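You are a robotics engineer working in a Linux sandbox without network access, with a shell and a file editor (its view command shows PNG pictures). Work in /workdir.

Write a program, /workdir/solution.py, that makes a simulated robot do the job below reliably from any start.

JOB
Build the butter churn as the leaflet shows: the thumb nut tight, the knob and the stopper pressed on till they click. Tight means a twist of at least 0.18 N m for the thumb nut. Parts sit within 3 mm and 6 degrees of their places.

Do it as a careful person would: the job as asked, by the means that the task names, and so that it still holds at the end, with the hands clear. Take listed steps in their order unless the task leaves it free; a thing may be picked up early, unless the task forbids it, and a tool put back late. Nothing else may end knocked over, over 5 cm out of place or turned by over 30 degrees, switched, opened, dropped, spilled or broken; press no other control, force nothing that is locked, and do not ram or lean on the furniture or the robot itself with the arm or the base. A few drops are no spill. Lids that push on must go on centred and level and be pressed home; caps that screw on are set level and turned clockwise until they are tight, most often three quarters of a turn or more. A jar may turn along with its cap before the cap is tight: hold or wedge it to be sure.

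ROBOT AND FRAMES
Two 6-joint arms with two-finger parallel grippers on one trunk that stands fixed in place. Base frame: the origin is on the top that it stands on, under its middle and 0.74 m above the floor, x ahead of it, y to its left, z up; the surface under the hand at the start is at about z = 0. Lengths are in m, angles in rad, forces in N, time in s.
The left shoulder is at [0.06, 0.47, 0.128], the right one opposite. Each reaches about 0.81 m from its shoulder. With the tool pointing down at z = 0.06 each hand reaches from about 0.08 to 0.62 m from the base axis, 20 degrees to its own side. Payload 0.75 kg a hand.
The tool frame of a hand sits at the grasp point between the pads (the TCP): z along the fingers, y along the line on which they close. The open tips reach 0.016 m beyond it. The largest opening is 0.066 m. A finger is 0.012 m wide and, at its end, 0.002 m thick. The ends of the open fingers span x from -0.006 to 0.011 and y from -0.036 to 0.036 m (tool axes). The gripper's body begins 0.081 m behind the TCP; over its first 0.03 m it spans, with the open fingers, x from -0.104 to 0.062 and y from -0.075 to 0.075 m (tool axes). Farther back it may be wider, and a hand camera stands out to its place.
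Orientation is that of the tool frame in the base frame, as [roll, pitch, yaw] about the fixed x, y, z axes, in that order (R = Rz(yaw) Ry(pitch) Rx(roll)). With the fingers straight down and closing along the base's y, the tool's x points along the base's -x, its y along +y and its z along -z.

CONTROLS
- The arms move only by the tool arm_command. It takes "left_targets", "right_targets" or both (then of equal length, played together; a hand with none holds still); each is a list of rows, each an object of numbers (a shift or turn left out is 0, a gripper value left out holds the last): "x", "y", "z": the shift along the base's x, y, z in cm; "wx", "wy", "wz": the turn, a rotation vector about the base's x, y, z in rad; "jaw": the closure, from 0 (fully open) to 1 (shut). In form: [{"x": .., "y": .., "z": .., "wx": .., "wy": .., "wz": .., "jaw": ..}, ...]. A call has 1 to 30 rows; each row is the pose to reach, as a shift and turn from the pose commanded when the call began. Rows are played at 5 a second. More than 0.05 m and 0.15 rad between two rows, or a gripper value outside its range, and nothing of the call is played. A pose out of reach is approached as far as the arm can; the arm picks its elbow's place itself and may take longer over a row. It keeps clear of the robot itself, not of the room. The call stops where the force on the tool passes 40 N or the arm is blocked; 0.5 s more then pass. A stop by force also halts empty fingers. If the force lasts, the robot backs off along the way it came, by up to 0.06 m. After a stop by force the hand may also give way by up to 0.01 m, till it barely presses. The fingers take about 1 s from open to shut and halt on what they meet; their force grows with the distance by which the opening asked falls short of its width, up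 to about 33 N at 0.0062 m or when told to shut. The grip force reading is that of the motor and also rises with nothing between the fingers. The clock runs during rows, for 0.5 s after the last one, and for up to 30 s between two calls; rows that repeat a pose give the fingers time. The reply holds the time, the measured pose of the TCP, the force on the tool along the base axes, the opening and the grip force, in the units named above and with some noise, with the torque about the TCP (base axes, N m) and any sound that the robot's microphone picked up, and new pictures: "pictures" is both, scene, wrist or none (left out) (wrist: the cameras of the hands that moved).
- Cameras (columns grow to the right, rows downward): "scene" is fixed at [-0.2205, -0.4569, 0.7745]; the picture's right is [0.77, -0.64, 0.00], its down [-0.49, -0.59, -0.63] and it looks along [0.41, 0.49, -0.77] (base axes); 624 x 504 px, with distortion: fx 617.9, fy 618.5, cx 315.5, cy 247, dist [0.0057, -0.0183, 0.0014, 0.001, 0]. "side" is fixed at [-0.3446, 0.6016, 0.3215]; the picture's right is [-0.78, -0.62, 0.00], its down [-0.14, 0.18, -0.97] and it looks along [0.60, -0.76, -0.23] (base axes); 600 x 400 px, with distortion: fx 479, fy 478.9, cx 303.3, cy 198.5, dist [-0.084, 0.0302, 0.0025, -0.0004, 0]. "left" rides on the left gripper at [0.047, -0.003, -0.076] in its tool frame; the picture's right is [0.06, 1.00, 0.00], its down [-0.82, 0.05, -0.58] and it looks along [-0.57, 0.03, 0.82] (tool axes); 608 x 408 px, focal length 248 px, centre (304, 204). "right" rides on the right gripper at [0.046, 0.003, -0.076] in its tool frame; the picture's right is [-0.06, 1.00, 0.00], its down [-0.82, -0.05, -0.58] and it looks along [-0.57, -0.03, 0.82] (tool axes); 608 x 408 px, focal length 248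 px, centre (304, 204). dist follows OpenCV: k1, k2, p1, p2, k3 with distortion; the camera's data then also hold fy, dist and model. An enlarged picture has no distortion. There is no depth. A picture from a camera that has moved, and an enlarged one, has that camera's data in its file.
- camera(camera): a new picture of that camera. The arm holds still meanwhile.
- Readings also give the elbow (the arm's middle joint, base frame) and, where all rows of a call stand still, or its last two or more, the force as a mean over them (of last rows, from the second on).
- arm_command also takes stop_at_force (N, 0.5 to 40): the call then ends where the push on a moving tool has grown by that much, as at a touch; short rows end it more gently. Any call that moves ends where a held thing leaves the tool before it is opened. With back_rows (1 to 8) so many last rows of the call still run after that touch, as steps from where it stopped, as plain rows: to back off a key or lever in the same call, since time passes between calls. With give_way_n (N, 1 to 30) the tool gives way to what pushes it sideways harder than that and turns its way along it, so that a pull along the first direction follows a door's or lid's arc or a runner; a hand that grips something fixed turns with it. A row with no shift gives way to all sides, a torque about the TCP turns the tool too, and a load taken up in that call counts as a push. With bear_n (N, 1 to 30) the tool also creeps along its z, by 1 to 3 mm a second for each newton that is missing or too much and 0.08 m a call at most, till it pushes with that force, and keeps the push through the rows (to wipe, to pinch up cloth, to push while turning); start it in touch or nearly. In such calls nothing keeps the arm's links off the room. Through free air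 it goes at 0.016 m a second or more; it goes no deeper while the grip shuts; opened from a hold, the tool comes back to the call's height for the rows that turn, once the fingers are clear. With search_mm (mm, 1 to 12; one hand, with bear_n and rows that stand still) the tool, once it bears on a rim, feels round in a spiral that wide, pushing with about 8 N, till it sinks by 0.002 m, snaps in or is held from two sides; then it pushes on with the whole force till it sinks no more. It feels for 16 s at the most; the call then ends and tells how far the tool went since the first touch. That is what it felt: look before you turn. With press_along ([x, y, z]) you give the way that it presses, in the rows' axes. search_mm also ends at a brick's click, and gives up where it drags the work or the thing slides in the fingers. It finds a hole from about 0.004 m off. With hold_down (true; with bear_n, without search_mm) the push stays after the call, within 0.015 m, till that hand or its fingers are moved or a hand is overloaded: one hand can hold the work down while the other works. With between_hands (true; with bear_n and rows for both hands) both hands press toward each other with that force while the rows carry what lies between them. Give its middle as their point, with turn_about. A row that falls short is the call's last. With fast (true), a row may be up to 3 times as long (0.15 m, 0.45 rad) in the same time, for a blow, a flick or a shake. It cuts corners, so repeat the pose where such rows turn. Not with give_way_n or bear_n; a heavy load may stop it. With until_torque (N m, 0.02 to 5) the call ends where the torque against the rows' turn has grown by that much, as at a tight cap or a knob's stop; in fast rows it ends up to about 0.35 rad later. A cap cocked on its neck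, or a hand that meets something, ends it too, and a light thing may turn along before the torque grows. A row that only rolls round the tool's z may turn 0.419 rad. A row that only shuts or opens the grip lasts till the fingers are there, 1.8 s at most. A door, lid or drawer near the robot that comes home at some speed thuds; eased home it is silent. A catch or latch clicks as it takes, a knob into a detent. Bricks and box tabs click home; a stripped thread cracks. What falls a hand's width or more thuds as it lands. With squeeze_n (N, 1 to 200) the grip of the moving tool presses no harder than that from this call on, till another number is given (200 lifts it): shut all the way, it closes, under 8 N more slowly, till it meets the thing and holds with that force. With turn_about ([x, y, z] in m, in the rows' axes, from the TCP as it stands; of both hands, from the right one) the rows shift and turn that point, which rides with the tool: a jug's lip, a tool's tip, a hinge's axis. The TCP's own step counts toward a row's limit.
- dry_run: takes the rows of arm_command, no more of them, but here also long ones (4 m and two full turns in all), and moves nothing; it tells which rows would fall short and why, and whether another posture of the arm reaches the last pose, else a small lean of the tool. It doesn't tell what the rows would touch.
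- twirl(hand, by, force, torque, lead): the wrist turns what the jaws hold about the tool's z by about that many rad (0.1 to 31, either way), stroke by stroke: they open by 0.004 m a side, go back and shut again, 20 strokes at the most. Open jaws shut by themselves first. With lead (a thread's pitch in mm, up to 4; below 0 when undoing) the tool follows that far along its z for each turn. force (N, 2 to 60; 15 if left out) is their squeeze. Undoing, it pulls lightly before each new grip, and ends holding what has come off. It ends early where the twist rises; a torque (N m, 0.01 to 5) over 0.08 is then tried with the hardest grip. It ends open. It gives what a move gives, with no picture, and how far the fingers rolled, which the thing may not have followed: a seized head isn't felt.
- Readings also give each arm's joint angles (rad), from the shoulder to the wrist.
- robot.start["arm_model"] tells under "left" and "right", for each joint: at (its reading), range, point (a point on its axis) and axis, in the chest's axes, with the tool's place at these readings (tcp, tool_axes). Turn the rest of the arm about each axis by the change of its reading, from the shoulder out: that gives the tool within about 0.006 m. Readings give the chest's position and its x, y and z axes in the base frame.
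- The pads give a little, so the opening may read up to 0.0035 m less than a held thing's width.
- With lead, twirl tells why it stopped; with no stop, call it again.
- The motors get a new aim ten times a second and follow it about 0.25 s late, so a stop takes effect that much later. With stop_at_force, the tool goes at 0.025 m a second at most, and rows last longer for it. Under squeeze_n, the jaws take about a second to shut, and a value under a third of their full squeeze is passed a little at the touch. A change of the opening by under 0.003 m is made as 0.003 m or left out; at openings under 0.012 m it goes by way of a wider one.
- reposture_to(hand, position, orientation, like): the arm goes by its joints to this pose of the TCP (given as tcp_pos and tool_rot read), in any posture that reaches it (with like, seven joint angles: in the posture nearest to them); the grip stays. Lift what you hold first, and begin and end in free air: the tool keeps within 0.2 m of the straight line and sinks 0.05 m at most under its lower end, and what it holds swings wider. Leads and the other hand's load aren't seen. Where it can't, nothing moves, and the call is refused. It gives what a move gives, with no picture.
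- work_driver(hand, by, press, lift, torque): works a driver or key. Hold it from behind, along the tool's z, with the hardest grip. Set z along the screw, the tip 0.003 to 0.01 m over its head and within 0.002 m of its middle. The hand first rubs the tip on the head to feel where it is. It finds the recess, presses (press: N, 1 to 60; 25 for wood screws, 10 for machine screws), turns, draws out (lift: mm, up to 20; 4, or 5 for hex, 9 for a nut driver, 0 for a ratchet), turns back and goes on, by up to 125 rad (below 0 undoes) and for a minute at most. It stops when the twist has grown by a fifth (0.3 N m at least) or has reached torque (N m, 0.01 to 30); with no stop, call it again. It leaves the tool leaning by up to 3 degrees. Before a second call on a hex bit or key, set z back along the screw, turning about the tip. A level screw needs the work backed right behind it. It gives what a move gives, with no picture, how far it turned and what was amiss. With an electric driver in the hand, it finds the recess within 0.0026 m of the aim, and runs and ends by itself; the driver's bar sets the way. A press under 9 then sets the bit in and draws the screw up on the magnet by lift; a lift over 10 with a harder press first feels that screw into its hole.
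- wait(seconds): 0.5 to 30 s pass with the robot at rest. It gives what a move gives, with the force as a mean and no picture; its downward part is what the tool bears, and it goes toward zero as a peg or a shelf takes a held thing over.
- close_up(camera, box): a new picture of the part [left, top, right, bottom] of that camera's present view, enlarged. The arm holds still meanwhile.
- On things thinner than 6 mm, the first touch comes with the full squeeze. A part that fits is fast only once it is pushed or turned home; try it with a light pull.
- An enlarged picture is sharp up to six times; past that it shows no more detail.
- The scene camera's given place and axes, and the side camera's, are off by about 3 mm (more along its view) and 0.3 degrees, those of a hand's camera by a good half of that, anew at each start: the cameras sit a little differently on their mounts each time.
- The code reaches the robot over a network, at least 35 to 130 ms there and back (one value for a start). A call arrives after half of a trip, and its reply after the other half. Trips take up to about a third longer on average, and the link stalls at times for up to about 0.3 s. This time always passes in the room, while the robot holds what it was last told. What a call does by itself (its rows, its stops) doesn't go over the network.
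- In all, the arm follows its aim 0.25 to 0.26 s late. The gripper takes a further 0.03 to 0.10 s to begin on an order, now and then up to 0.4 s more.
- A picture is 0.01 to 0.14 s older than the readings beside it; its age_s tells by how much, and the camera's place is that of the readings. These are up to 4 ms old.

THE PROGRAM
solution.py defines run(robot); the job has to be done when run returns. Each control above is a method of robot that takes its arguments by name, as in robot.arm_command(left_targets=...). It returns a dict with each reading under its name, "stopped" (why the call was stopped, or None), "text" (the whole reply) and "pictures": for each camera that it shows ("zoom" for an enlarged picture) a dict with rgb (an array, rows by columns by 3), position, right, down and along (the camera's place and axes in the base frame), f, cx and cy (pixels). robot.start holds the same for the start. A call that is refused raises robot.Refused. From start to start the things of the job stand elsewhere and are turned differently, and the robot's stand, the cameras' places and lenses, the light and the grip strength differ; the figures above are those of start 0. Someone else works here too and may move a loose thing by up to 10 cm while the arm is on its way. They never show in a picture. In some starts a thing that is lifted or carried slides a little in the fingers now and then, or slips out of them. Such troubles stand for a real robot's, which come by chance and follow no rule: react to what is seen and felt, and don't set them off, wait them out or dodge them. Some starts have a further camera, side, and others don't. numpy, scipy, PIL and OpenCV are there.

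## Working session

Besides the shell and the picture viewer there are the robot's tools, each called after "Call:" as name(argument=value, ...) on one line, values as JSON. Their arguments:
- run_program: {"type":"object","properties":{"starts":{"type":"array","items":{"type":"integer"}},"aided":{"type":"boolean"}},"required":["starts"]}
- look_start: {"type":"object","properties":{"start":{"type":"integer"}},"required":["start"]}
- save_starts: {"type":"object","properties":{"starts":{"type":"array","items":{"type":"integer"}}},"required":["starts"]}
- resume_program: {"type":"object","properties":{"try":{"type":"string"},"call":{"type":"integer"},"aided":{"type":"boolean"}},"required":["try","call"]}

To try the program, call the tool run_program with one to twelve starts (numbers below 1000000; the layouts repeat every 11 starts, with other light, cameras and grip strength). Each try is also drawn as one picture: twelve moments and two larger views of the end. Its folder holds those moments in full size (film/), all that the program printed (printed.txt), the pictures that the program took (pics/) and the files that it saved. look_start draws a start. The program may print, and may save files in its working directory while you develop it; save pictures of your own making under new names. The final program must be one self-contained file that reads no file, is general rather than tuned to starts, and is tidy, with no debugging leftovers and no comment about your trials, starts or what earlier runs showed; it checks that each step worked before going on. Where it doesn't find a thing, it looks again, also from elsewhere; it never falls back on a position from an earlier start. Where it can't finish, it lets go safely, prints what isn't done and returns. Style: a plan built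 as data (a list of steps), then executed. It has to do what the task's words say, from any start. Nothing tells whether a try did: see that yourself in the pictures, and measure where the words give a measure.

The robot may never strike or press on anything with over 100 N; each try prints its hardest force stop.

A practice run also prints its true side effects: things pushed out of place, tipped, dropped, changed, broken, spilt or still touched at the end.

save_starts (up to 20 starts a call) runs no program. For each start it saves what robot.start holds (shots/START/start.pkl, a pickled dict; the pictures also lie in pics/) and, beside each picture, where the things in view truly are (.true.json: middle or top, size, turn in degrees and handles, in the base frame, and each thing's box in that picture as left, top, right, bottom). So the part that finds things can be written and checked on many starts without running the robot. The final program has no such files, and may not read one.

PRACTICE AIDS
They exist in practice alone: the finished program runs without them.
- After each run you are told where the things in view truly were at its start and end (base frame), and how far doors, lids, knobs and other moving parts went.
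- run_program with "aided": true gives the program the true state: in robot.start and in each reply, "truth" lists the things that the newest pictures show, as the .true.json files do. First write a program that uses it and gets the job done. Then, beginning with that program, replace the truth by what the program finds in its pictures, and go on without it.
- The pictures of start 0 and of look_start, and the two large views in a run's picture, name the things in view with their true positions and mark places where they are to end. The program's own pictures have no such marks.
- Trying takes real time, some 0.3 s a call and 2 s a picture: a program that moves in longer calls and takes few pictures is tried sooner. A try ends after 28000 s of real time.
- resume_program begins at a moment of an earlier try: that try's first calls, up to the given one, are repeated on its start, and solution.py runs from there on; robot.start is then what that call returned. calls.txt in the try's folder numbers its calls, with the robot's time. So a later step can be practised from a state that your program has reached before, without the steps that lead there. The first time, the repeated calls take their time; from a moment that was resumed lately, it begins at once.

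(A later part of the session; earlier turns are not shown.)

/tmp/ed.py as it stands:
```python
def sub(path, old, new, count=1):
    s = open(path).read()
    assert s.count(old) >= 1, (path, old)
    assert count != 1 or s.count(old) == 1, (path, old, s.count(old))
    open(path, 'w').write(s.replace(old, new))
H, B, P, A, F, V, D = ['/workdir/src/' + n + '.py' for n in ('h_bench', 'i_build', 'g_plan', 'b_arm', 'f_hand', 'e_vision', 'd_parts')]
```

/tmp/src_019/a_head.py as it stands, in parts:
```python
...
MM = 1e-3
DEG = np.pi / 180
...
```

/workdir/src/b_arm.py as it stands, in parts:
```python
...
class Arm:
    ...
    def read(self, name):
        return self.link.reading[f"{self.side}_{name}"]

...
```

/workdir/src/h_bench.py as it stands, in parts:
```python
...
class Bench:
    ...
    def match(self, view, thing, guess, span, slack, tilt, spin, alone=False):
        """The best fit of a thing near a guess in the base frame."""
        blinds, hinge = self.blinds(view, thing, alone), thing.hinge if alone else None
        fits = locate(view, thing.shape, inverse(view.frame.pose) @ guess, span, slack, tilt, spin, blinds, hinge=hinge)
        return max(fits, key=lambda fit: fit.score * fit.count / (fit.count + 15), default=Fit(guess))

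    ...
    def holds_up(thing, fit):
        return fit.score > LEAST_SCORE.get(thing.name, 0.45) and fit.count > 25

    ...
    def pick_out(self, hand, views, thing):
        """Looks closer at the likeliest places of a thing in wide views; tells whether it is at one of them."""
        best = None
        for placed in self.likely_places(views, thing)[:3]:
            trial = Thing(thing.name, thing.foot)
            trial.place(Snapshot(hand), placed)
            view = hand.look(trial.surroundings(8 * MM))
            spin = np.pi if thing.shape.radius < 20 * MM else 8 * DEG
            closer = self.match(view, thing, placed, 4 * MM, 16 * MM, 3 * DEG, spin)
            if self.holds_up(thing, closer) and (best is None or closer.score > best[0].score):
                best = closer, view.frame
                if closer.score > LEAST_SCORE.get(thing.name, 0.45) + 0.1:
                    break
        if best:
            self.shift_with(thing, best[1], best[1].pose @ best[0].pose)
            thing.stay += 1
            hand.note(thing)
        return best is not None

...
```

```bash
cd /workdir && sed -n 1,330p src/i_build.py
```

```text
# ---------------------------------------------------------------- carrying out the steps

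TIP_REACH = 16 * MM
TIP = UP * TIP_REACH
TRIES = 5


class Task:
    """One step of the plan as it is carried out. After a setback it recovers and is performed again."""

    def __init__(self, bench, step, part="pot"):
        self.bench, self.step = bench, step
        self.hand, self.thing = bench.hands[step.hand], bench.things[part]

    def choose(self, options, spared, opening=None):
        """The cheapest choice of (cost, choice, poses) whose poses the hand reaches, clear of all but the spared."""
        hand, ranked = self.hand, []
        for cost, choice, goals in options:
            path = [hand.solve(goal, margin=0.02) for goal in goals]
            if all(joints is not None for joints in path):
                gap = self.bench.gaps(hand, path, spared, opening).min()
                if gap > -8 * MM:
                    ranked.append((cost + max(12 - gap / MM, 0) / 3 + max(map(hand.strain, path)), choice, goals))
        for spare, (_, choice, goals) in itertools.product((8 * MM, 0), sorted(ranked, key=lambda option: option[0])[:12]):
            with suppress(Setback):
                path = self.bench.route(hand, goals[0], opening)
                if hand.permits(path + hand.line(shifted(goals[-1], -UP * spare), 20 * MM, path[-1])):
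                    return choice
        raise Setback(f"no pose of the {hand.side} hand suits the {self.thing.name}")

    def align(self, aim, point, watch, tolerance, above=0.0):
        """Moves, looks and corrects till a point of the tool is in line with where the aim has it, and so far above."""
        hand = self.hand

        def error():
            return apply(aim(), point()) + UP * above - apply(hand.pose, point())

        for _ in range(3):
            tilt = np.linalg.norm(turn_vector(aim()[:3, :3] @ hand.pose[:3, :3].T)[:2])
            if tilt > 1.8 * DEG or np.linalg.norm(error()[:2]) > 4 * MM or abs(error()[2]) > 7 * MM:
                hand.move(shifted(aim(), UP * above), 10 * MM)
            for _ in range(2):
                if abs(error()[2]) > 1.5 * MM:
                    hand.dip(-error()[2])
            hand.trim(point(), aim(), 0.65 * tolerance)
            watch()
            if np.linalg.norm(hand.miss(point(), aim())[:2]) < tolerance and abs(error()[2]) < 2.5 * MM:
                return

    def rise(self):
        """Takes the fingertips, and what they hold, straight up to over all that stands near them."""
        hand, tips = self.hand, apply(self.hand.pose, TIP)
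        near = [top[2] for top, radius in self.bench.columns() if np.linalg.norm((top - tips)[:2]) < radius + 60 * MM]
        level = max(near + [40 * MM]) + 12 * MM
        lowest = min(tips[2], hand.held.pose[2, 3] if hand.held else np.inf)
        if lowest < level - 3 * MM:
            hand.move(shifted(hand.pose, UP * (level - lowest)), 12 * MM, learn=False)

    def recover(self):
        self.rise()

    def abandon(self):
        self.recover()


class Surveying(Task):
    def perform(self):
        self.bench.survey(self.step)


class Shifting(Task):
    OPENING = 28 * MM

    def pinch(self, angle, side, lean, shift):
        rotation = hand_rotation(angle + side * 90 * DEG, lean)
        tips = self.thing.centre + turn(UP * angle)[:, 0] * self.thing.shape.face_radii.mean() - UP * 14 * MM + shift
        return pose(tips - rotation @ [3 * MM, 0, TIP_REACH], rotation)

    def way(self, margin):
        """The shift that brings the pot so far inside its limits."""
        place, low, high = self.thing.centre[:2], np.array(self.step.low) * MM, np.array(self.step.high) * MM
        return np.r_[np.where((place < low) | (place > high), np.clip(place, low + margin, high - margin) - place, 0), 0]

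    def slide(self):
        bench, hand, pot = self.bench, self.hand, self.thing
        way, options = self.way(10 * MM), []
        for choice in itertools.product(np.arange(0, 360, 30) * DEG, (1, -1), (0, 12 * DEG)):
            goals = [self.pinch(*choice, shift) for shift in (UP * 80 * MM, 0, way)]
            options.append((2 * abs(unit(way) @ goals[0][:3, 0]) + 0.3 * abs(yaw_of(goals[0])) + choice[2], choice, goals))
        choice = self.choose(options, bench.stack, self.OPENING)
        bench.travel(hand, self.pinch(*choice, UP * 80 * MM), self.OPENING)
        expected = pot.centre
        if not bench.sight(hand, pot, 20 * MM) or np.linalg.norm(pot.centre - expected) > 15 * MM:
            return
        hand.move(self.pinch(*choice, 0), 12 * MM)
        hand.grip(0, 25)
        if hand.opening < 6 * MM:
            hand.move(shifted(hand.pose, way), 4 * MM, learn=False)
            bench.shift_with(pot, Snapshot(hand), shifted(pot.pose, way))
            pot.stay += 1
        hand.grip(self.OPENING)
        hand.move(shifted(hand.pose, UP * 80 * MM), 15 * MM)

    def perform(self):
        if self.thing.frame is None:
            self.bench.find_churn(self.hand)
        for _ in range(3):
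            if self.way(0).any():
                self.bench.rest(self.bench.other(self.hand))
                self.slide()
                self.bench.find_churn(self.hand)

    def recover(self):
        self.hand.grip(self.OPENING)
        self.rise()


class Setting(Task):
    """Takes a part and sets it on its seat."""

    def __init__(self, bench, step):
        super().__init__(bench, step, step.part)
        self.grip, self.opening = step.grip, (step.grip.width + 16) * MM
        self.gate = step.gates[0]
        self.stance = self.stood = None
        self.tried = []
        self.angle = self.held_score = 0.0
        self.touching = False

    @property
    def guide(self):
        return self.bench.things[self.gate.guide]

    # ------------------------------------------------------------ taking

    def grasp(self, lift, stance=None):
        yaw, lean, sway = stance or self.stance
        placed = self.thing.pose
        rotation = hand_rotation(yaw + (heading(placed) if self.grip.yaws else 0), lean, sway)
        tips = apply(placed, UP * (self.grip.tips * MM + lift))
        return pose(tips - rotation @ [self.grip.pad * MM, 0, TIP_REACH], rotation)

    def choose_stance(self, lift):
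        grip, options = self.grip, []
        for yaw, lean, sway in itertools.product(grip.yaws or range(-120, 121, 20), grip.leans, grip.sways):
            stance = (yaw * DEG, lean * DEG, sway * DEG)
            goals = [self.grasp(height, stance) for height in (lift, 0)]
            twist = yaw_of(goals[0]) if grip.facing is None else wrap((yaw - grip.facing) * DEG)
            tried = sum(abs(wrap(stance[0] - old, np.pi)) < 25 * DEG for old in self.tried)
            options.append((0.5 * grip.leans.index(lean) + 0.1 * abs(sway) + abs(twist) + 2 * tried, stance, goals))
        self.stance = self.choose(options, [self.thing], self.opening)

    def hover_over_part(self, lift):
        """Brings the open hand over the part, wherever it now is."""
        bench, hand, thing = self.bench, self.hand, self.thing
        for _ in range(3):
            if thing.frame is None:
                bench.survey(TRAYS[hand.side])
            if thing.frame is None:
                break
            self.choose_stance(lift)
            bench.travel(hand, self.grasp(lift), self.opening)
            expected = thing.centre
            if not bench.sight(hand, thing, 20 * MM, np.pi if thing.shape.radius < 20 * MM else 20 * DEG):
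                thing.frame = None
            elif np.linalg.norm(thing.centre - expected) < 25 * MM:
                return
        raise Setback(f"the {thing.name} isn't found")

    def watch_part(self):
        view = self.hand.look(self.thing.surroundings(8 * MM, max(self.thing.shape.face[2] - 70 * MM, 0)))
        if not self.bench.see(view, self.thing, 5 * MM, 3 * MM, 1.5 * DEG, 6 * DEG):
            raise Setback(f"the {self.thing.name} is no longer under the hand")

    def is_gripped(self):
        return -5.5 * MM < self.hand.opening - self.grip.width * MM < 2.5 * MM

    def take(self):
        bench, hand, thing, grip = self.bench, self.hand, self.thing, self.grip
        over = thing.shape.height - grip.tips * MM + 5 * MM
        self.hover_over_part(over + 25 * MM)
        self.tried.append(self.stance[0])
        for lift, tolerance in ((over, 2.5 * MM), (0, 1.2 * MM)):
            self.align(lambda: self.grasp(lift), lambda: TIP, self.watch_part, tolerance)
        self.stood = thing.pose
        hand.grip(0, grip.squeeze)
        if not self.is_gripped():
            raise Setback(f"the fingers missed the {thing.name}")
        hand.held, self.held_score = thing, 1.0
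        thing.place(hand, self.stood)
        thing.local = shifted(thing.local, [0, -apply(thing.local, UP * grip.tips * MM)[1], 0])
        if thing.name in HOLDERS and self.stood[2, 3] > thing.foot - 5 * MM:
            radius, height = np.array(HOLDERS[thing.name]) * MM
            bench.holders.append((np.r_[self.stood[:2, 3], height], radius))
        hand.move(shifted(hand.pose, UP * 40 * MM), 10 * MM)
        self.watch_held(hand.look(thing.surroundings(6 * MM)))

    def watch_held(self, view):
        """Finds how the part sits in the fingers."""
        bench, thing = self.bench, self.thing
        if not self.is_gripped():
            raise Setback(f"the {thing.name} has slipped out")
        fit = bench.match(view, thing, thing.pose, 1.5 * MM, 1.5 * MM, 0.7 * DEG, 3 * DEG)
        if fit.score < 0.9 * self.held_score:
            for drop in np.arange(0, min(thing.shape.height - self.grip.tips * MM, 30 * MM), 5 * MM):
                slid = bench.match(view, thing, shifted(thing.pose, -UP * drop), 6 * MM, 8 * MM, 6 * DEG, 20 * DEG)
                fit = slid if slid.score > fit.score + 0.02 else fit
        if not bench.holds_up(thing, fit):
            raise Setback(f"the {thing.name} isn't seen in the fingers")
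        self.held_score = fit.score
        thing.place(self.hand, view.frame.pose @ fit.pose)

    # ------------------------------------------------------------ building in

    def seat(self, height, angle=None):
        """The part's pose with its foot at a height over the table, in line with its guide."""
        angle = self.angle if angle is None else angle
        if self.step.key is not None:
            angle += heading(self.bench.things["shaft"].pose) + self.step.key * DEG
        return pose(apply(self.guide.pose, [self.step.radius * MM, 0, height - self.guide.foot]), turn(UP * angle))

    def carry(self, height, angle=None):
        return self.seat(height, angle) @ inverse(self.thing.local)

    def height(self):
        """How high the part's foot is over the table."""
        return self.thing.pose[2, 3] - self.guide.pose[2, 3] + self.guide.foot

    def stand_off(self, angle):
        goal = self.carry(self.bench.top + 22 * MM, angle)
        if self.step.beside:
            goal = self.carry(self.bench.top + 22 * MM, angle - yaw_of(goal))
            return shifted(goal, [0, self.step.beside * MM * (1 if self.hand.side == "left" else -1), 0])
        return shifted(goal, turn(UP * yaw_of(goal))[:, 0] * self.step.ahead * MM)

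    def choose_angle(self):
        step, options = self.step, []
        for angle in np.arange(0, 360, 15 if step.key is None else 60) * DEG:
            goals = [self.stand_off(angle), self.carry(self.bench.top, angle), self.carry((step.foot + step.drop) * MM, angle)]
            cost = abs(yaw_of(goals[1])) if step.heading is None else abs(wrap(angle - step.heading * DEG))
            options.append((cost, angle, goals[bool(step.beside):]))
        spared = [member for member in self.bench.stack
                  if np.linalg.norm((member.centre - self.seat(0)[:3, 3])[:2]) < member.shape.radius]
        self.angle = self.choose(options, spared)

    def inspect_stack(self):
        """Looks at the pot or its lid, then closer at the guide; tells whether they are where they were."""
        bench, hand, guide, base = self.bench, self.hand, self.guide, self.bench.base
        if not bench.sight(hand, base, 25 * MM, 0.0 if bench.things["stopper"] in bench.stack else 15 * DEG):
            return False
        if guide is base:
            return True
        guide.place(base.frame, pose(base.pose[:3, 3] + UP * (guide.foot - base.foot), turn(UP * heading(guide.pose))))
        lowest = max(guide.shape.height - (55 if base.name == "pot" else 30) * MM, 0)
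        view = hand.look(guide.surroundings(18 * MM if base.name == "pot" else 8 * MM, lowest))
        span = 8 * MM if base.name == "pot" else 3 * MM
        return bench.see(view, guide, span, 1.5 * MM, 0.7 * DEG, np.pi, alone=True)

    def hover_over_stack(self):
        bench, hand = self.bench, self.hand
        self.gate, self.touching = self.step.gates[0], False
        for _ in range(3):
            self.choose_angle()
            bench.travel(hand, self.stand_off(self.angle))
            expected = bench.base.centre
            if not self.inspect_stack():
                bench.find_churn(hand)
            elif np.linalg.norm(bench.base.centre - expected) < 25 * MM:
                self.choose_angle()
                return
        raise Setback("the churn isn't where it is looked for")

    def watch_both(self):
        """Sees the held part and the gate's landmark in one view. Once they may touch, that may be pushed or hidden."""
        thing, landmark = self.thing, self.bench.things[self.gate.landmark or self.gate.guide]
        circle = disc(np.clip(thing.shape.radius + 8 * MM, 20 * MM, 30 * MM))
        points = apply(thing.pose, [(x, y, z) for x, y in circle for z in (-20 * MM, min(thing.shape.height, 35 * MM))])
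        if len(landmark.shape.face_radii):
            points = np.vstack([points, landmark.surroundings(2 * MM, landmark.shape.face[2])])
        view = self.hand.look(points)
        self.watch_held(view)
        alone, spin = self.touching and landmark.hinge is not None, 0.0 if landmark.name == "lid" else 4 * DEG
        seen = any(self.bench.see(view, landmark, span, 1 * MM, 0.5 * DEG, spin, alone) for span in (3.5 * MM, 8 * MM))
        if not seen and not self.touching:
            raise Setback(f"the {landmark.name} isn't seen under the {thing.name}")
        if self.gate.peeps:
            self.bench.see(view, self.guide, 2 * MM, 1 * MM, 0.5 * DEG, 12 * DEG, alone=True)

    def line_up(self, height, tolerance, above):
        self.align(lambda: self.carry(height), lambda: self.thing.local[:3, 3], self.watch_both, tolerance, above)

    def rub(self, size, fading, count):
        """Leans on the part a little and stirs it round."""
        self.hand.shake(self.hand.command + 0.006 * np.eye(6)[1], size, 60 * DEG, fading, count)

    def pass_gate(self, gate):
        """Sets the part in line, pushes it gently into the fit, and rubs it round on the rim if it doesn't go in."""
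        inside, self.gate = (gate.height - gate.depth) * MM, gate
        for size in (0.018, 0.024, 0.03, 0.036):
            self.line_up(gate.height * MM, gate.tolerance * MM, 4 * MM)
            self.hand.dip(self.height() - inside + 4.5 * MM, learn=False)
            if self.height() > inside - 0.5 * MM and self.is_gripped():
                self.rub(size, 0.96, 18)
            self.watch_both()
            if self.height() < inside and np.linalg.norm((self.thing.pose - self.seat(inside))[:2, 3]) < 5 * MM:
                return
        raise Setback(f"the {self.thing.name} doesn't go in")

    def lower(self, height):
        """Takes the part down to a height, and on the way into the middle of the churn if it is on a leaning shaft."""
        guide = self.guide
        if guide.hinge is not None:
            lean = (self.bench.base.centre - guide.centre) * [1, 1, 0]
            guide.place(guide.frame, tipped(guide.pose, guide.hinge, guide.shape.face, lean))
        for level in (max(self.height() - 10 * MM, height), height):
            if self.height() > level + 1.5 * MM:
                self.hand.move(self.carry(level), 8 * MM, learn=False)
        for slack in (2.5 * MM, 4 * MM, 5 * MM, 5 * MM):
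            if self.height() < height + slack:
                return
            self.hand.dip(3 * MM, learn=False)
            self.rub(0.018, 0.9, 9)
        raise Setback(f"the {self.thing.name} sticks on its way down")

    def release(self, height):
        """Opens the fingers; from now on the part belongs to the stack, with its foot at this height."""
        bench, hand, thing = self.bench, self.hand, self.thing
        hand.grip((self.grip.width + 10) * MM)
```

```bash
cd /workdir && sed -n 330,600p src/i_build.py; cat devtail.py mk.sh
```

```text
        hand.grip((self.grip.width + 10) * MM)
        hand.held = None
        thing.foot = self.step.foot * MM
        thing.place(Snapshot(hand), self.seat(height))
        thing.stay += 1
        bench.stack.append(thing)
        bench.things["shaft"].hinge = None if bench.things["bush"] in bench.stack else UP * 9 * MM

    def put_on(self):
        self.lower((self.step.foot + self.step.drop) * MM)
        self.release(self.step.foot * MM)

    def fasten(self):
        """A part that is merely set needs no more."""

    def look_at_seat(self):
        """Finds the part on the stack; tells how far over its seat it is."""
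        thing = self.thing
        self.rise()
        view = self.hand.look(thing.surroundings(10 * MM, max(thing.shape.face[2] - 70 * MM, 0)))
        if not self.bench.see(view, thing, 8 * MM, 6 * MM, 3 * DEG, 10 * DEG, alone=True):
            raise Setback(f"the {thing.name} isn't seen on the churn")
        error = (thing.pose - self.seat(thing.foot))[:3, 3]
        if np.linalg.norm(error[:2]) > 8 * MM:
            raise Setback(f"the {thing.name} is beside its seat")
        return error[2]

    def perform(self):
        """Goes on from wherever the part is: loose, in the hand or on the stack."""
        bench = self.bench
        if self.thing not in bench.stack:
            bench.rest(bench.other(self.hand))
            if bench.base.frame is None:
                bench.find_churn(self.hand)
            if not self.hand.held:
                self.take()
            self.hover_over_stack()
            self.line_up(bench.top + 7 * MM, 1.5 * MM, 0.0)
            self.touching = True
            for gate in self.step.gates:
                self.pass_gate(gate)
            self.put_on()
        self.fasten()
        if self.look_at_seat() > 6 * MM:
            raise Setback(f"the {self.thing.name} isn't down on its seat")

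    def withdraw(self):
        self.rise()

    def recover(self):
        bench, hand, thing = self.bench, self.hand, self.thing
        if hand.held:
            hand.call("wait", seconds=1)
        if hand.held and not self.is_gripped():
            if self.touching:
                self.release(self.step.foot * MM)
            else:
                hand.held = thing.frame = None
        if not hand.held and hand.opening > self.grip.width * MM / 2:
            hand.grip(max(hand.opening, (self.grip.width + 10) * MM))
        self.withdraw()
        if bench.base.name == "pot":
            Shifting(bench, replace(RECENTRE_POT, hand=bench.other(hand).side if hand.held else "right")).perform()
        if thing in bench.stack:
            bench.find_churn(hand)
            if thing is not bench.base and self.inspect_stack():
                thing.place(self.guide.frame, self.seat(self.height()))

    def abandon(self):
        """Puts a held part back where it stood."""
        hand = self.hand
        with suppress(Setback):
            self.recover()
        if hand.held:
            goal = self.stood @ inverse(self.thing.local)
            self.bench.travel(hand, shifted(goal, UP * 40 * MM))
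            hand.move(shifted(goal, UP * MM), 8 * MM)
            hand.grip(self.opening)
            hand.held = self.thing.frame = None
            self.rise()


class Pressing(Setting):
    """Sets a part into its fit and presses it home with the shut fingers."""

    FORCES = (10, 14, 18, 21, 24, 27, 30)

    def __init__(self, bench, step):
        super().__init__(bench, step)
        bench.link.sounds.clear()

    def has_clicked(self):
        return any(word in sound for sound in self.bench.link.sounds for word in ("snap", "click"))

    def put_on(self):
        self.release(self.height())

    def fingertips_on(self, stance, lift):
        rotation = hand_rotation(*stance)
        return pose(apply(self.thing.pose, UP * (self.thing.shape.height + lift)) - rotation @ TIP, rotation)

    def fasten(self):
        hand, options = self.hand, []
        if self.has_clicked():
            return
        self.look_at_seat()
        for twist, lean in itertools.product(np.array([0, -20, 20, -40, 40]) * DEG, np.array([6, 12, 18, 24]) * DEG):
            stance = (yaw_of(hand.pose) + twist, lean)
            options.append((5 * lean + abs(twist), stance, [self.fingertips_on(stance, lift) for lift in (35 * MM, 0)]))
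        stance = self.choose(options, [self.thing, self.guide], 0.0)
        self.bench.travel(hand, self.fingertips_on(stance, 35 * MM), 0.0)
        hand.grip(0, 33)
        self.align(lambda: self.fingertips_on(stance, 7 * MM), lambda: TIP, lambda: None, 1 * MM)
        hand.dip(7 * MM, learn=False)
        for force in self.FORCES:
            if not self.has_clicked():
                hand.send([hand.command] * 10, bear_n=force, press_along=[0, 0, -1])
        hand.move(shifted(hand.pose, UP * 45 * MM), 12 * MM, learn=False)
        hand.grip(45 * MM)
        if not self.has_clicked():
            raise Setback(f"the {self.thing.name} hasn't clicked")
        self.thing.place(Snapshot(hand), self.seat(self.thing.foot))


class Blocker:
    """The shut fingers of a free hand stand in the crank's way, so that the shaft can't turn with the nut."""

    RADIUS, HEIGHT = 36 * MM, 151 * MM

    def __init__(self, bench, hand):
        self.bench, self.hand = bench, hand
        self.centre = self.angle = self.stood = None
        self.near = False

    def stance(self, out, rise=0.0, lean=78 * DEG):
        rotation = hand_rotation(self.angle, lean)
        tips = np.r_[self.centre[:2], self.HEIGHT + rise] + turn(UP * self.angle)[:, 0] * (self.RADIUS + out)
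        return pose(tips - rotation @ [3 * MM, 0, TIP_REACH], rotation)

    def go_in(self):
        bench, hand = self.bench, self.hand
        crank = heading(bench.things["crank"].pose)
        self.angle = next(angle for angle in np.array([80, 90, 70, 60, 100, 50]) * DEG if abs(wrap(angle - crank)) > 24 * DEG)
        self.centre = bench.base.centre
        bench.travel(hand, self.stance(118 * MM, 40 * MM, 20 * DEG), 0.0)
        self.near = True
        hand.move(self.stance(58 * MM, 15 * MM))
        for out in (30 * MM, 0):
            self.centre = bench.glance(hand)
            hand.move(self.stance(out), 8 * MM)
        self.stood = np.array(hand.read("tcp_pos"))

    def is_pushed(self):
        return np.linalg.norm((self.hand.read("tcp_pos") - self.stood)[:2]) > 3 * MM

    def go_out(self):
        if self.near:
            self.hand.move(self.stance(58 * MM, 15 * MM), 12 * MM)
            self.hand.move(self.stance(118 * MM, 40 * MM, 20 * DEG))
            self.near = False


class Screwing(Setting):
    """Sets the nut on its thread and turns it by half turns till it is tight. Then it turns the freed crank on, by the
    nut, to where its pin is easy to reach and to see."""

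    TORQUE, STROKES, CRANK_HEADING = 0.28, 24, -35 * DEG

    def __init__(self, bench, step):
        super().__init__(bench, step)
        self.blocker = Blocker(bench, bench.other(self.hand))
        self.tight = False

    def put_on(self):
        self.hand.dip(3 * MM, -90 * DEG - yaw_of(self.hand.pose), learn=False, until_torque=self.TORQUE)
        self.release(self.height())

    def regrip(self):
        rotation = hand_rotation(yaw_of(self.hand.pose))
        return pose(np.r_[self.thing.centre[:2], self.seat((self.step.foot + 7) * MM)[2, 3]] - rotation @ TIP, rotation)

    def watch_nut(self):
        base = self.bench.base
        view = self.hand.look(base.surroundings(2 * MM, base.shape.face[2]))
        self.bench.see(view, base, 8 * MM, 1.5 * MM, 0.5 * DEG)
        if not self.bench.see(view, self.thing, 3 * MM, 4 * MM, 1 * DEG, alone=True):
            raise Setback("the nut isn't seen on the shaft")

    def stroke(self, angle):
        """Grips the nut anew and turns it; tells whether it resisted."""
        hand = self.hand
        hand.dip(-2 * MM, -angle / 2 - yaw_of(hand.pose), learn=False)
        self.watch_nut()
        if np.linalg.norm(hand.miss(TIP, self.regrip())[:2]) > 1.5 * MM or abs((self.regrip() - hand.pose)[2, 3]) > 2.5 * MM:
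            self.align(self.regrip, lambda: TIP, self.watch_nut, 1.5 * MM)
        hand.grip(0, 200)
        if not self.is_gripped():
            raise Setback("the fingers missed the nut")
        turned = hand.dip(2 * MM, angle, learn=False, until_torque=self.TORQUE * (1 if angle < 0 else 1.5))
        if not self.is_gripped():
            self.rise()
        hand.grip(self.opening)
        return not turned

    def tighten(self):
        """The nut is tight when it resists, down on the washer, so hard that the blocker gives way, or twice running."""
        stops = 0
        for _ in range(self.STROKES):
            stops = stops + 1 if self.stroke(-np.pi) else 0
            if stops > 1 or stops and self.blocker.is_pushed():
                if self.height() < (self.step.foot + 3) * MM:
                    return
                self.stroke(np.pi)
                stops = 0
        raise Setback("the nut doesn't get tight")

    def fasten(self):
        hand, crank = self.hand, self.bench.things["crank"]
        if self.tight:
            return
        if np.linalg.norm((self.regrip() - hand.pose)[:3, 3]) > 15 * MM:
            self.bench.travel(hand, shifted(self.regrip(), UP * 25 * MM), self.opening)
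            self.align(self.regrip, lambda: TIP, self.watch_nut, 2.5 * MM, 25 * MM)
        self.blocker.go_in()
        self.tighten()
        self.tight = True
        self.blocker.go_out()
        self.stroke(self.CRANK_HEADING - self.blocker.angle - 15 * DEG)
        crank.place(crank.frame, spun(crank.pose, self.CRANK_HEADING - heading(crank.pose)))
        self.withdraw()

    def withdraw(self):
        self.rise()
        self.hand.dip(0, -yaw_of(self.hand.pose))
        self.blocker.go_out()


TASKS = {"survey": Surveying, "shift": Shifting, "set": Setting, "press": Pressing, "screw": Screwing}


def carry_out(task):
    """Tries a task till it is done; gives the last setback if it can't be."""
    for attempt in range(1, TRIES + 1):
        try:
            return task.perform()
        except Setback as setback:
            with suppress(Setback):
                task.recover() if attempt < TRIES else task.abandon()
            if attempt == TRIES:
                return setback


def execute(bench, plan):
    for index, step in enumerate(plan):
        setback = carry_out(TASKS[step.kind](bench, step))
        if setback and isinstance(step, Step):
            left = [later.part for later in plan[index:] if isinstance(later, Step)]
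            print(f"Not done: {', '.join(left)} ({setback}).")
            break
    for hand in bench.hands.values():
        with suppress(Setback):
            bench.rest(hand)


def run(robot):
    execute(Bench(robot), PLAN)


# ======== development tail
import pickle, time, traceback
_print, DEBUG = print, open('debug.txt', 'w')
def print(*a, **k):
    _print(*a, file=DEBUG, flush=True)
    if not str(a[0]).startswith((' ', '==', 'CHECK', 'PRESS', 'TWIRL')): _print(*a)
LOG, FITS, NOW = [], [], {"n": 0, "truth": {}, "pic": None, "step": ""}
NAMES = {'churn pot': 'pot', 'churn shaft': 'shaft', 'wooden dasher': 'dasher', 'blue spacer': 'spacer', 'churn lid': 'lid', 'white bush': 'bush',
         'red crank': 'crank', 'steel washer': 'washer', 'green stopper': 'stopper', 'thumb nut': 'nut', 'black knob': 'knob'}
_call, _match, _look, _run, _perform, _align, _lower = Link.call, Bench.match, Hand.look, run, Setting.perform, Task.align, Setting.lower
def _logged(s, name, **kw):
    NOW["n"] += 1
    r = _call(s, name, **kw)
    if "truth" in r and r.get("pictures"):
        NOW["truth"] = {}
        for t in r["truth"]:
            if t["name"] in NAMES: NOW["truth"].setdefault(NAMES[t["name"]], []).append(t)
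    LOG.append(dict(n=NOW["n"], name=name, kw=kw, step=NOW["step"], r={k: v for k, v in r.items() if k != "pictures"}))
    if r.get("stopped"): print(f"   #{NOW['n']} STOPPED", r["stopped"])
    if "heard" in r: print(f"   #{NOW['n']} SOUND", r["heard"])
    return r
Link.call = _logged
def _looked(s, points=None):
    v = _look(s, points); v.n = NOW["n"]; return v
Hand.look = _looked
def _matched(s, view, thing, guess, span, slack, tilt, spin, alone=False):
    f = _match(s, view, thing, guess, span, slack, tilt, spin, alone); h = view.frame.hand; cam = view.frame.pose; held = thing is h.held
    W = cam @ f.pose; d = (apply(W, thing.shape.face) - apply(guess, thing.shape.face)) / MM
    tr = NOW["truth"].get(thing.name.split()[-1], []); e = ""
    if tr and f.count:
        mid = apply(W, [0.027 * (thing.name == "crank"), 0, thing.shape.height / 2]); t = min(tr, key=lambda t: np.linalg.norm(mid - t["centre"]))
        e = f" err {np.round((mid - t['centre']) / MM).astype(int)} tilt {t['tilt']}/{np.arccos(min(W[2, 2], 1)) / DEG:.1f}"
        if thing.shape.period: e += f" yaw {wrap(heading(W) - (t['yaw'] + 30 * (thing.shape.period < 2)) * DEG, thing.shape.period) / DEG:.0f}"
    print(f"     #{view.n} {'held ' if held else ''}{thing.name} s{span / MM:.0f} {f.score:.2f}/{f.count}{'' if s.holds_up(thing, f) else ' NO'} d {np.round(d, 1) if f.count else ''}{e}")
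    FITS.append(dict(n=view.n, name=thing.name, side=h.side, held=held, guess=inverse(cam) @ guess, pose=f.pose, score=f.score, count=f.count, cam=cam,
                     args=(span, slack, tilt, spin), mount=h.mount, opening=h.opening, step=NOW["step"], joints=view.frame.joints, truth=tr,
                     blinds=[(k, p, a) for sh, p, a in s.blinds(view, thing, alone) for k in SHAPES if SHAPES[k] is sh]))
    return f
Bench.match = _matched
def _aligned(s, aim, point, watch, tolerance, above=0.0):
    def w():
        watch(); e = apply(aim(), point()) - apply(s.hand.pose, point())
        print(f"   align tol {tolerance / MM:.1f} miss {np.round(s.hand.miss(point(), aim())[:2] / MM, 1)} above {-e[2] / MM:.1f} rot {np.round(turn_vector(aim()[:3, :3] @ s.hand.pose[:3, :3].T) / DEG, 1)}")
    return _align(s, aim, point, w, tolerance, above)
_trim, _dip = Arm.trim, Arm.dip
def _trimmed(s, point, goal, tolerance):
    m, n = s.miss(point, goal), NOW["n"]; _trim(s, point, goal, tolerance)
    print(f"    trim {np.round(m[:2] / MM, 1)} -> {np.round(s.miss(point, goal)[:2] / MM, 1)} in {NOW['n'] - n}")
def _dipped(s, depth, *a, **k):
    q, z = s.joints, s.pose[2, 3]; r = _dip(s, depth, *a, **k)
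    print(f"    dip {depth / MM:.1f} -> {(z - s.pose[2, 3]) / MM:.1f} dq {np.round((s.joints - q) * 1e3).astype(int)}"); return r
Arm.trim, Arm.dip = _trimmed, _dipped
Task.align = _aligned
def _lowered(s, height):
    _lower(s, height)
    print(f"   lower to {height / MM:.1f} -> {s.height() / MM:.1f} F {s.hand.read('contact_force')}")
Setting.lower = _lowered
_gate, _shake = Setting.pass_gate, Arm.shake
def _gated(s, gate):
    n = NOW["n"]; _gate(s, gate); print(f"   GATE {s.thing.name}/{s.guide.name} passed by {gate.height - s.height() / MM:.1f} lat {np.linalg.norm((s.thing.pose - s.seat(0))[:2, 3]) / MM:.1f} in {NOW['n'] - n} calls")
def _shaken(s, command, size, stride, *a):
    z = s.pose[2, 3]; r = _shake(s, command, size, stride, *a)
    if stride < 3: print(f"    RUB sank {(z - s.pose[2, 3]) / MM:.1f}")
    return r
Setting.pass_gate, Arm.shake = _gated, _shaken
def save(tag, obj):
    link = obj.link if isinstance(obj, Bench) else obj.bench.link
    ids = {id(link): "link", **{id(v): k for k, v in SHAPES.items()}}
    class P(pickle.Pickler):
        def persistent_id(s, o):
            if isinstance(o, Step): return "step:" + o.part
            if isinstance(o, Grip): return "grip:" + next(p.part for p in PLAN if getattr(p, "grip", 0) is o)
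            if isinstance(o, type) and globals().get(o.__name__) is o and o is not Rotation: return "class:" + o.__name__
            return ids.get(id(o))
        def reducer_override(s, o):
            return (object.__new__, (type(o),), o.__dict__) if type(o) in (Bench, Hand, Thing, Snapshot, Chain) or isinstance(o, Task) else NotImplemented
    with open(f"state_{tag.replace(' ', '_')}_{NOW['n']}.pkl", "wb") as f: P(f).dump(obj)
def resume(robot, states, last=None):
    import base64, io
    n, part, data = min(states, key=lambda e: np.abs(np.array(e[0]) - np.r_[robot.start["left_tcp_pos"], robot.start["right_tcp_pos"]]).sum())[1:]
    bench = load(io.BytesIO(base64.b64decode(data)), robot, n); names = [getattr(p, "part", "") for p in PLAN]
    for t in bench.stack[1:]:
        foot = PLAN[names.index(t.name)].foot * MM; t.place(t.frame, shifted(t.pose, UP * (foot - t.foot))); t.foot = foot
    if bench.things["bush"] in bench.stack: bench.things["shaft"].hinge = None
    execute(bench, PLAN[names.index(part):last and names.index(last) + 1])
    for hand in bench.hands.values(): bench.rest(hand)
def load(file, robot, n):
    link = Link(robot); NOW["n"] = n
    class U(pickle.Unpickler):
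        def persistent_load(s, k):
            kind, _, name = k.partition(":")
            if kind in ("step", "grip"):
                p = next(p for p in PLAN if isinstance(p, Step) and p.part == name); return p if kind == "step" else p.grip
            return link if k == "link" else globals()[name] if kind == "class" else SHAPES[k]
    return U(file).load()
def _performed(s):
    NOW["step"] = s.thing.name
    print(f"== {s.thing.name} #{NOW['n']} t {s.bench.link.reading['clock']} offsets {np.round(s.hand.offsets / DEG, 1)}")
    s.hand.call("wait", seconds=0.5); save(s.thing.name, s.bench)
    try: _perform(s)
    except Setback as e: print(f"SETBACK {s.thing.name} #{NOW['n']}: {e}"); s.bench.link.call("camera", camera="scene"); raise
    print(f"   stance {np.round(np.array(s.stance or 0) / DEG)} place yaw {yaw_of(s.hand.pose) / DEG:.0f}")
Setting.perform = _performed
_seat, _stroke, _send, _survey, _slide, _choose = Setting.look_at_seat, Screwing.stroke, Arm.send, Bench.survey, Shifting.slide, Shifting.perform
def _seated(s):
    r = _seat(s); print("CHECK", s.thing.name, np.round((s.thing.pose - s.seat(s.thing.foot))[:3, 3] / MM, 1)); return r
def _stroked(s, angle):
    r = _stroke(s, angle); h = s.hand
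    print("TWIRL", r, "yaw", round(yaw_of(h.pose) / DEG), "h", round(s.height() / MM, 1), "z", round(h.pose[2, 3] / MM, 1), "L", s.bench.other(h).read("tcp_pos"),
          [(k, NOW["truth"][k][0]["centre"], NOW["truth"][k][0]["yaw"]) for k in ("nut", "crank") if k in NOW["truth"]]); return r
def _sent(s, commands, opening=None, **o):
    r = _send(s, commands, opening, **o)
    if "bear_n" in o: print("PRESS", o["bear_n"], s.read("tcp_pos"), s.read("contact_force"))
    return r
def _surveyed(s, step):
    print(f"== survey {step.hand} #{NOW['n']}"); _survey(s, step)
    missing = [n for n in step.parts if s.things[n].frame is None]
    if missing: print("MISSING", missing)
def _slid(s):
    print("SLIDE", s.hand.side, np.round(s.thing.centre / MM), np.round(s.way(10 * MM) / MM)); _slide(s)
def _shifted(s):
    try: _choose(s)
    except Setback as e: print(f"SETBACK shift #{NOW['n']}: {e}"); raise
Setting.look_at_seat, Screwing.stroke, Arm.send, Bench.survey, Shifting.slide, Shifting.perform = _seated, _stroked, _sent, _surveyed, _slid, _shifted
RESUME = None
def run(robot):
    np.set_printoptions(suppress=True)
    try: RESUME(robot) if RESUME else _run(robot)
    except Exception: print(traceback.format_exc())
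    finally: print(f"end #{NOW['n']} t {LOG[-1]['r'].get('clock')}"); pickle.dump(dict(log=LOG, fits=FITS), open("log.pkl", "wb"))
#!/bin/bash
cd /workdir; cat src/*.py > solution.py; if [ "$1" != final ]; then cat devtail.py >> solution.py; echo "$1" >> solution.py; fi; python3 -c "exec(open('solution.py').read())" && wc -l solution.py
```

```bash
cd /workdir && grep -n -m14 -E "shaft|washer|MISSING|==" runs/020_start203/debug.txt; echo; for s in 200 201 202 204 205 206 207 208 209 210 211; do awk '/== survey right/{c++} c==2 && /shaft s4/{print FILENAME": "$0} /== shaft/{exit}' runs/020_start$s/debug.txt; done;  for s in 100 101 102 103 104 105 106 107 108 109 110 111; do awk '/== survey right/{c++} c==2 && /shaft s4/{print FILENAME": "$0} /== shaft/{exit}' runs/019_start$s/debug.txt; done
```

```text
1:== survey left #0
6:== survey right #9
8:== survey right #15
14:     #24 shaft s4 0.38/288 d [-1.4 -0.4 -1. ] err [-108    1    2] tilt 0/4.1 yaw -12
15:     #25 washer s4 0.20/512 NO d [0.5 0.  0.5] err [170 -22  -2] tilt 0/2.2
16:     #35 washer s4 0.27/476 NO d [ 0.7 -0.3 -1.5] err [138   7  -3] tilt 0/2.2
17:     #36 washer s4 0.15/485 NO d [-0.  -0.   0.3] err [-48  33  -2] tilt 0/0.4
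18:     #40 washer s4 0.25/478 NO d [-1.9  2.9  0.2] err [130   6   0] tilt 0/1.1
19:     #41 washer s4 0.20/471 NO d [  0.1   0.1 -14. ] err [176 -17 -15] tilt 0/1.5
20:     #51 washer s4 0.28/480 NO d [-2.3 -0.1  4.7] err [129   6   6] tilt 0/1.4
21:     #52 washer s4 0.17/472 NO d [-0.2  0.3  0.5] err [166 -29  -1] tilt 0/1.6
22:     #56 washer s4 0.28/100 NO d [ 1.6 -0.3 -3.8] err [  8 297  -3] tilt 0/0.4
23:     #57 washer s4 0.18/476 NO d [-0.1  2.4 -0.6] err [170 155  -1] tilt 0/0.4
24:     #67 washer s4 0.14/238 NO d [4.  0.5 2.1] err [ 10 288   3] tilt 0/0.5

runs/020_start200/debug.txt:      #24 shaft s4 0.16/693 NO d [ 0.1 -0.2 -0.3] err [-133  223   -1] tilt 0/1.5 yaw -5
runs/020_start200/debug.txt:      #35 shaft s4 0.56/693 d [-1.1  0.4  0.2] err [-2  2  0] tilt 0/0.3 yaw 2
runs/020_start201/debug.txt:      #24 shaft s4 0.61/676 d [0.8 0.  0.9] err [-6  4  1] tilt 0/0.8 yaw -0
runs/020_start202/debug.txt:      #24 shaft s4 0.18/703 NO d [ 0.  -0.1  0.8] err [-107  234    2] tilt 0/0.4 yaw -7
runs/020_start202/debug.txt:      #35 shaft s4 0.54/705 d [ 0.2 -0.  -0.7] err [-4 -4 -1] tilt 0/0.7 yaw -2
runs/020_start204/debug.txt:      #24 shaft s4 0.58/710 d [0.7 0.2 1. ] err [ -6 -10   0] tilt 0/0.2 yaw -4
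runs/020_start205/debug.txt:      #24 shaft s4 0.54/687 d [ 0.7 -0.  -0.1] err [-11  12  -1] tilt 0/0.4 yaw 0
runs/020_start206/debug.txt:      #24 shaft s4 0.46/698 d [ 1.4 -0.2 -0.6] err [ 4 13  0] tilt 0/1.4 yaw 6
runs/020_start207/debug.txt:      #24 shaft s4 0.47/695 d [ 1.5  0.7 -1. ] err [ 6 12 -1] tilt 0/1.4 yaw 5
runs/020_start208/debug.txt:      #37 shaft s4 0.61/698 d [ 0.1  0.  -0.6] err [7 9 0] tilt 0/0.8 yaw 6
runs/020_start209/debug.txt:      #36 shaft s4 0.49/702 d [ 0.8 -0.4 -1.4] err [-6  2 -2] tilt 0/1.3 yaw 0
runs/020_start210/debug.txt:      #24 shaft s4 0.64/680 d [-0.4  0.3  0.3] err [ 9 14  1] tilt 0/1.2 yaw 6
runs/020_start211/debug.txt:      #24 shaft s4 0.47/695 d [ 0.5  0.1 -0.7] err [ 0  1 -1] tilt 0/1.2 yaw 2
runs/019_start100/debug.txt:      #27 shaft s4 0.48/705 d [ 1.2 -0.1 -0.9] err [ 8 14  0] tilt 0/0.7 yaw 6
runs/019_start101/debug.txt:      #24 shaft s4 0.59/693 d [ 0.1 -0.   2.8] err [-3  1  1] tilt 0/0.4 yaw 2
runs/019_start102/debug.txt:      #24 shaft s4 0.63/698 d [0.2 0.1 1.5] err [-5  4 -1] tilt 0/0.4 yaw -0
runs/019_start103/debug.txt:      #34 shaft s4 0.40/708 d [ 0.5 -0.7 -1.5] err [-4 -4 -2] tilt 0/2.2 yaw -3
runs/019_start104/debug.txt:      #24 shaft s4 0.44/696 d [ 1.9 -0.8  0.9] err [9 9 0] tilt 0/1.0 yaw 7
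runs/019_start105/debug.txt:      #24 shaft s4 0.54/683 d [ 0.6  0.1 -0.7] err [ -5 -10  -1] tilt 0/0.7 yaw -3
runs/019_start106/debug.txt:      #34 shaft s4 0.55/698 d [-0.1  0.2  0.5] err [-5  7  1] tilt 0/0.6 yaw -0
runs/019_start107/debug.txt:      #36 shaft s4 0.50/700 d [ 0.   0.  -1.1] err [ 5 13 -1] tilt 0/1.1 yaw 7
runs/019_start108/debug.txt:      #34 shaft s4 0.44/701 d [ 0.6 -0.2 -1.8] err [ 5 11 -2] tilt 0/2.4 yaw 5
runs/019_start109/debug.txt:      #41 shaft s4 0.39/704 d [ 0.9 -0.4 -1.2] err [ 4  9 -1] tilt 0/1.9 yaw 7
runs/019_start110/debug.txt:      #24 shaft s4 0.63/699 d [ 0.2 -0.   2. ] err [-4  3 -1] tilt 0/0.6 yaw -0
runs/019_start111/debug.txt:      #27 shaft s4 0.63/703 d [0.5 0.8 0.8] err [ 7 13  1] tilt 0/1.1 yaw 6
```

```bash
cd /workdir && cp -r src /tmp/src_020b && python3 - <<'EOF'
exec(open('/tmp/ed.py').read())
sub(H, """            spin = np.pi if thing.shape.radius < 20 * MM else 8 * DEG
            closer = self.match(view, thing, placed, 4 * MM, 16 * MM, 3 * DEG, spin)
            if self.holds_up(thing, closer) and (best is None or closer.score > best[0].score):""",
"""            spin, share = (np.pi, 0.6) if thing.shape.radius < 20 * MM else (8 * DEG, 0.3)
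            closer = self.match(view, thing, placed, 4 * MM, 16 * MM, 3 * DEG, spin)
            if self.holds_up(thing, closer) and closer.share > share and (best is None or closer.score > best[0].score):""")
EOF
./mk.sh ""
```

```text
1951 solution.py
```

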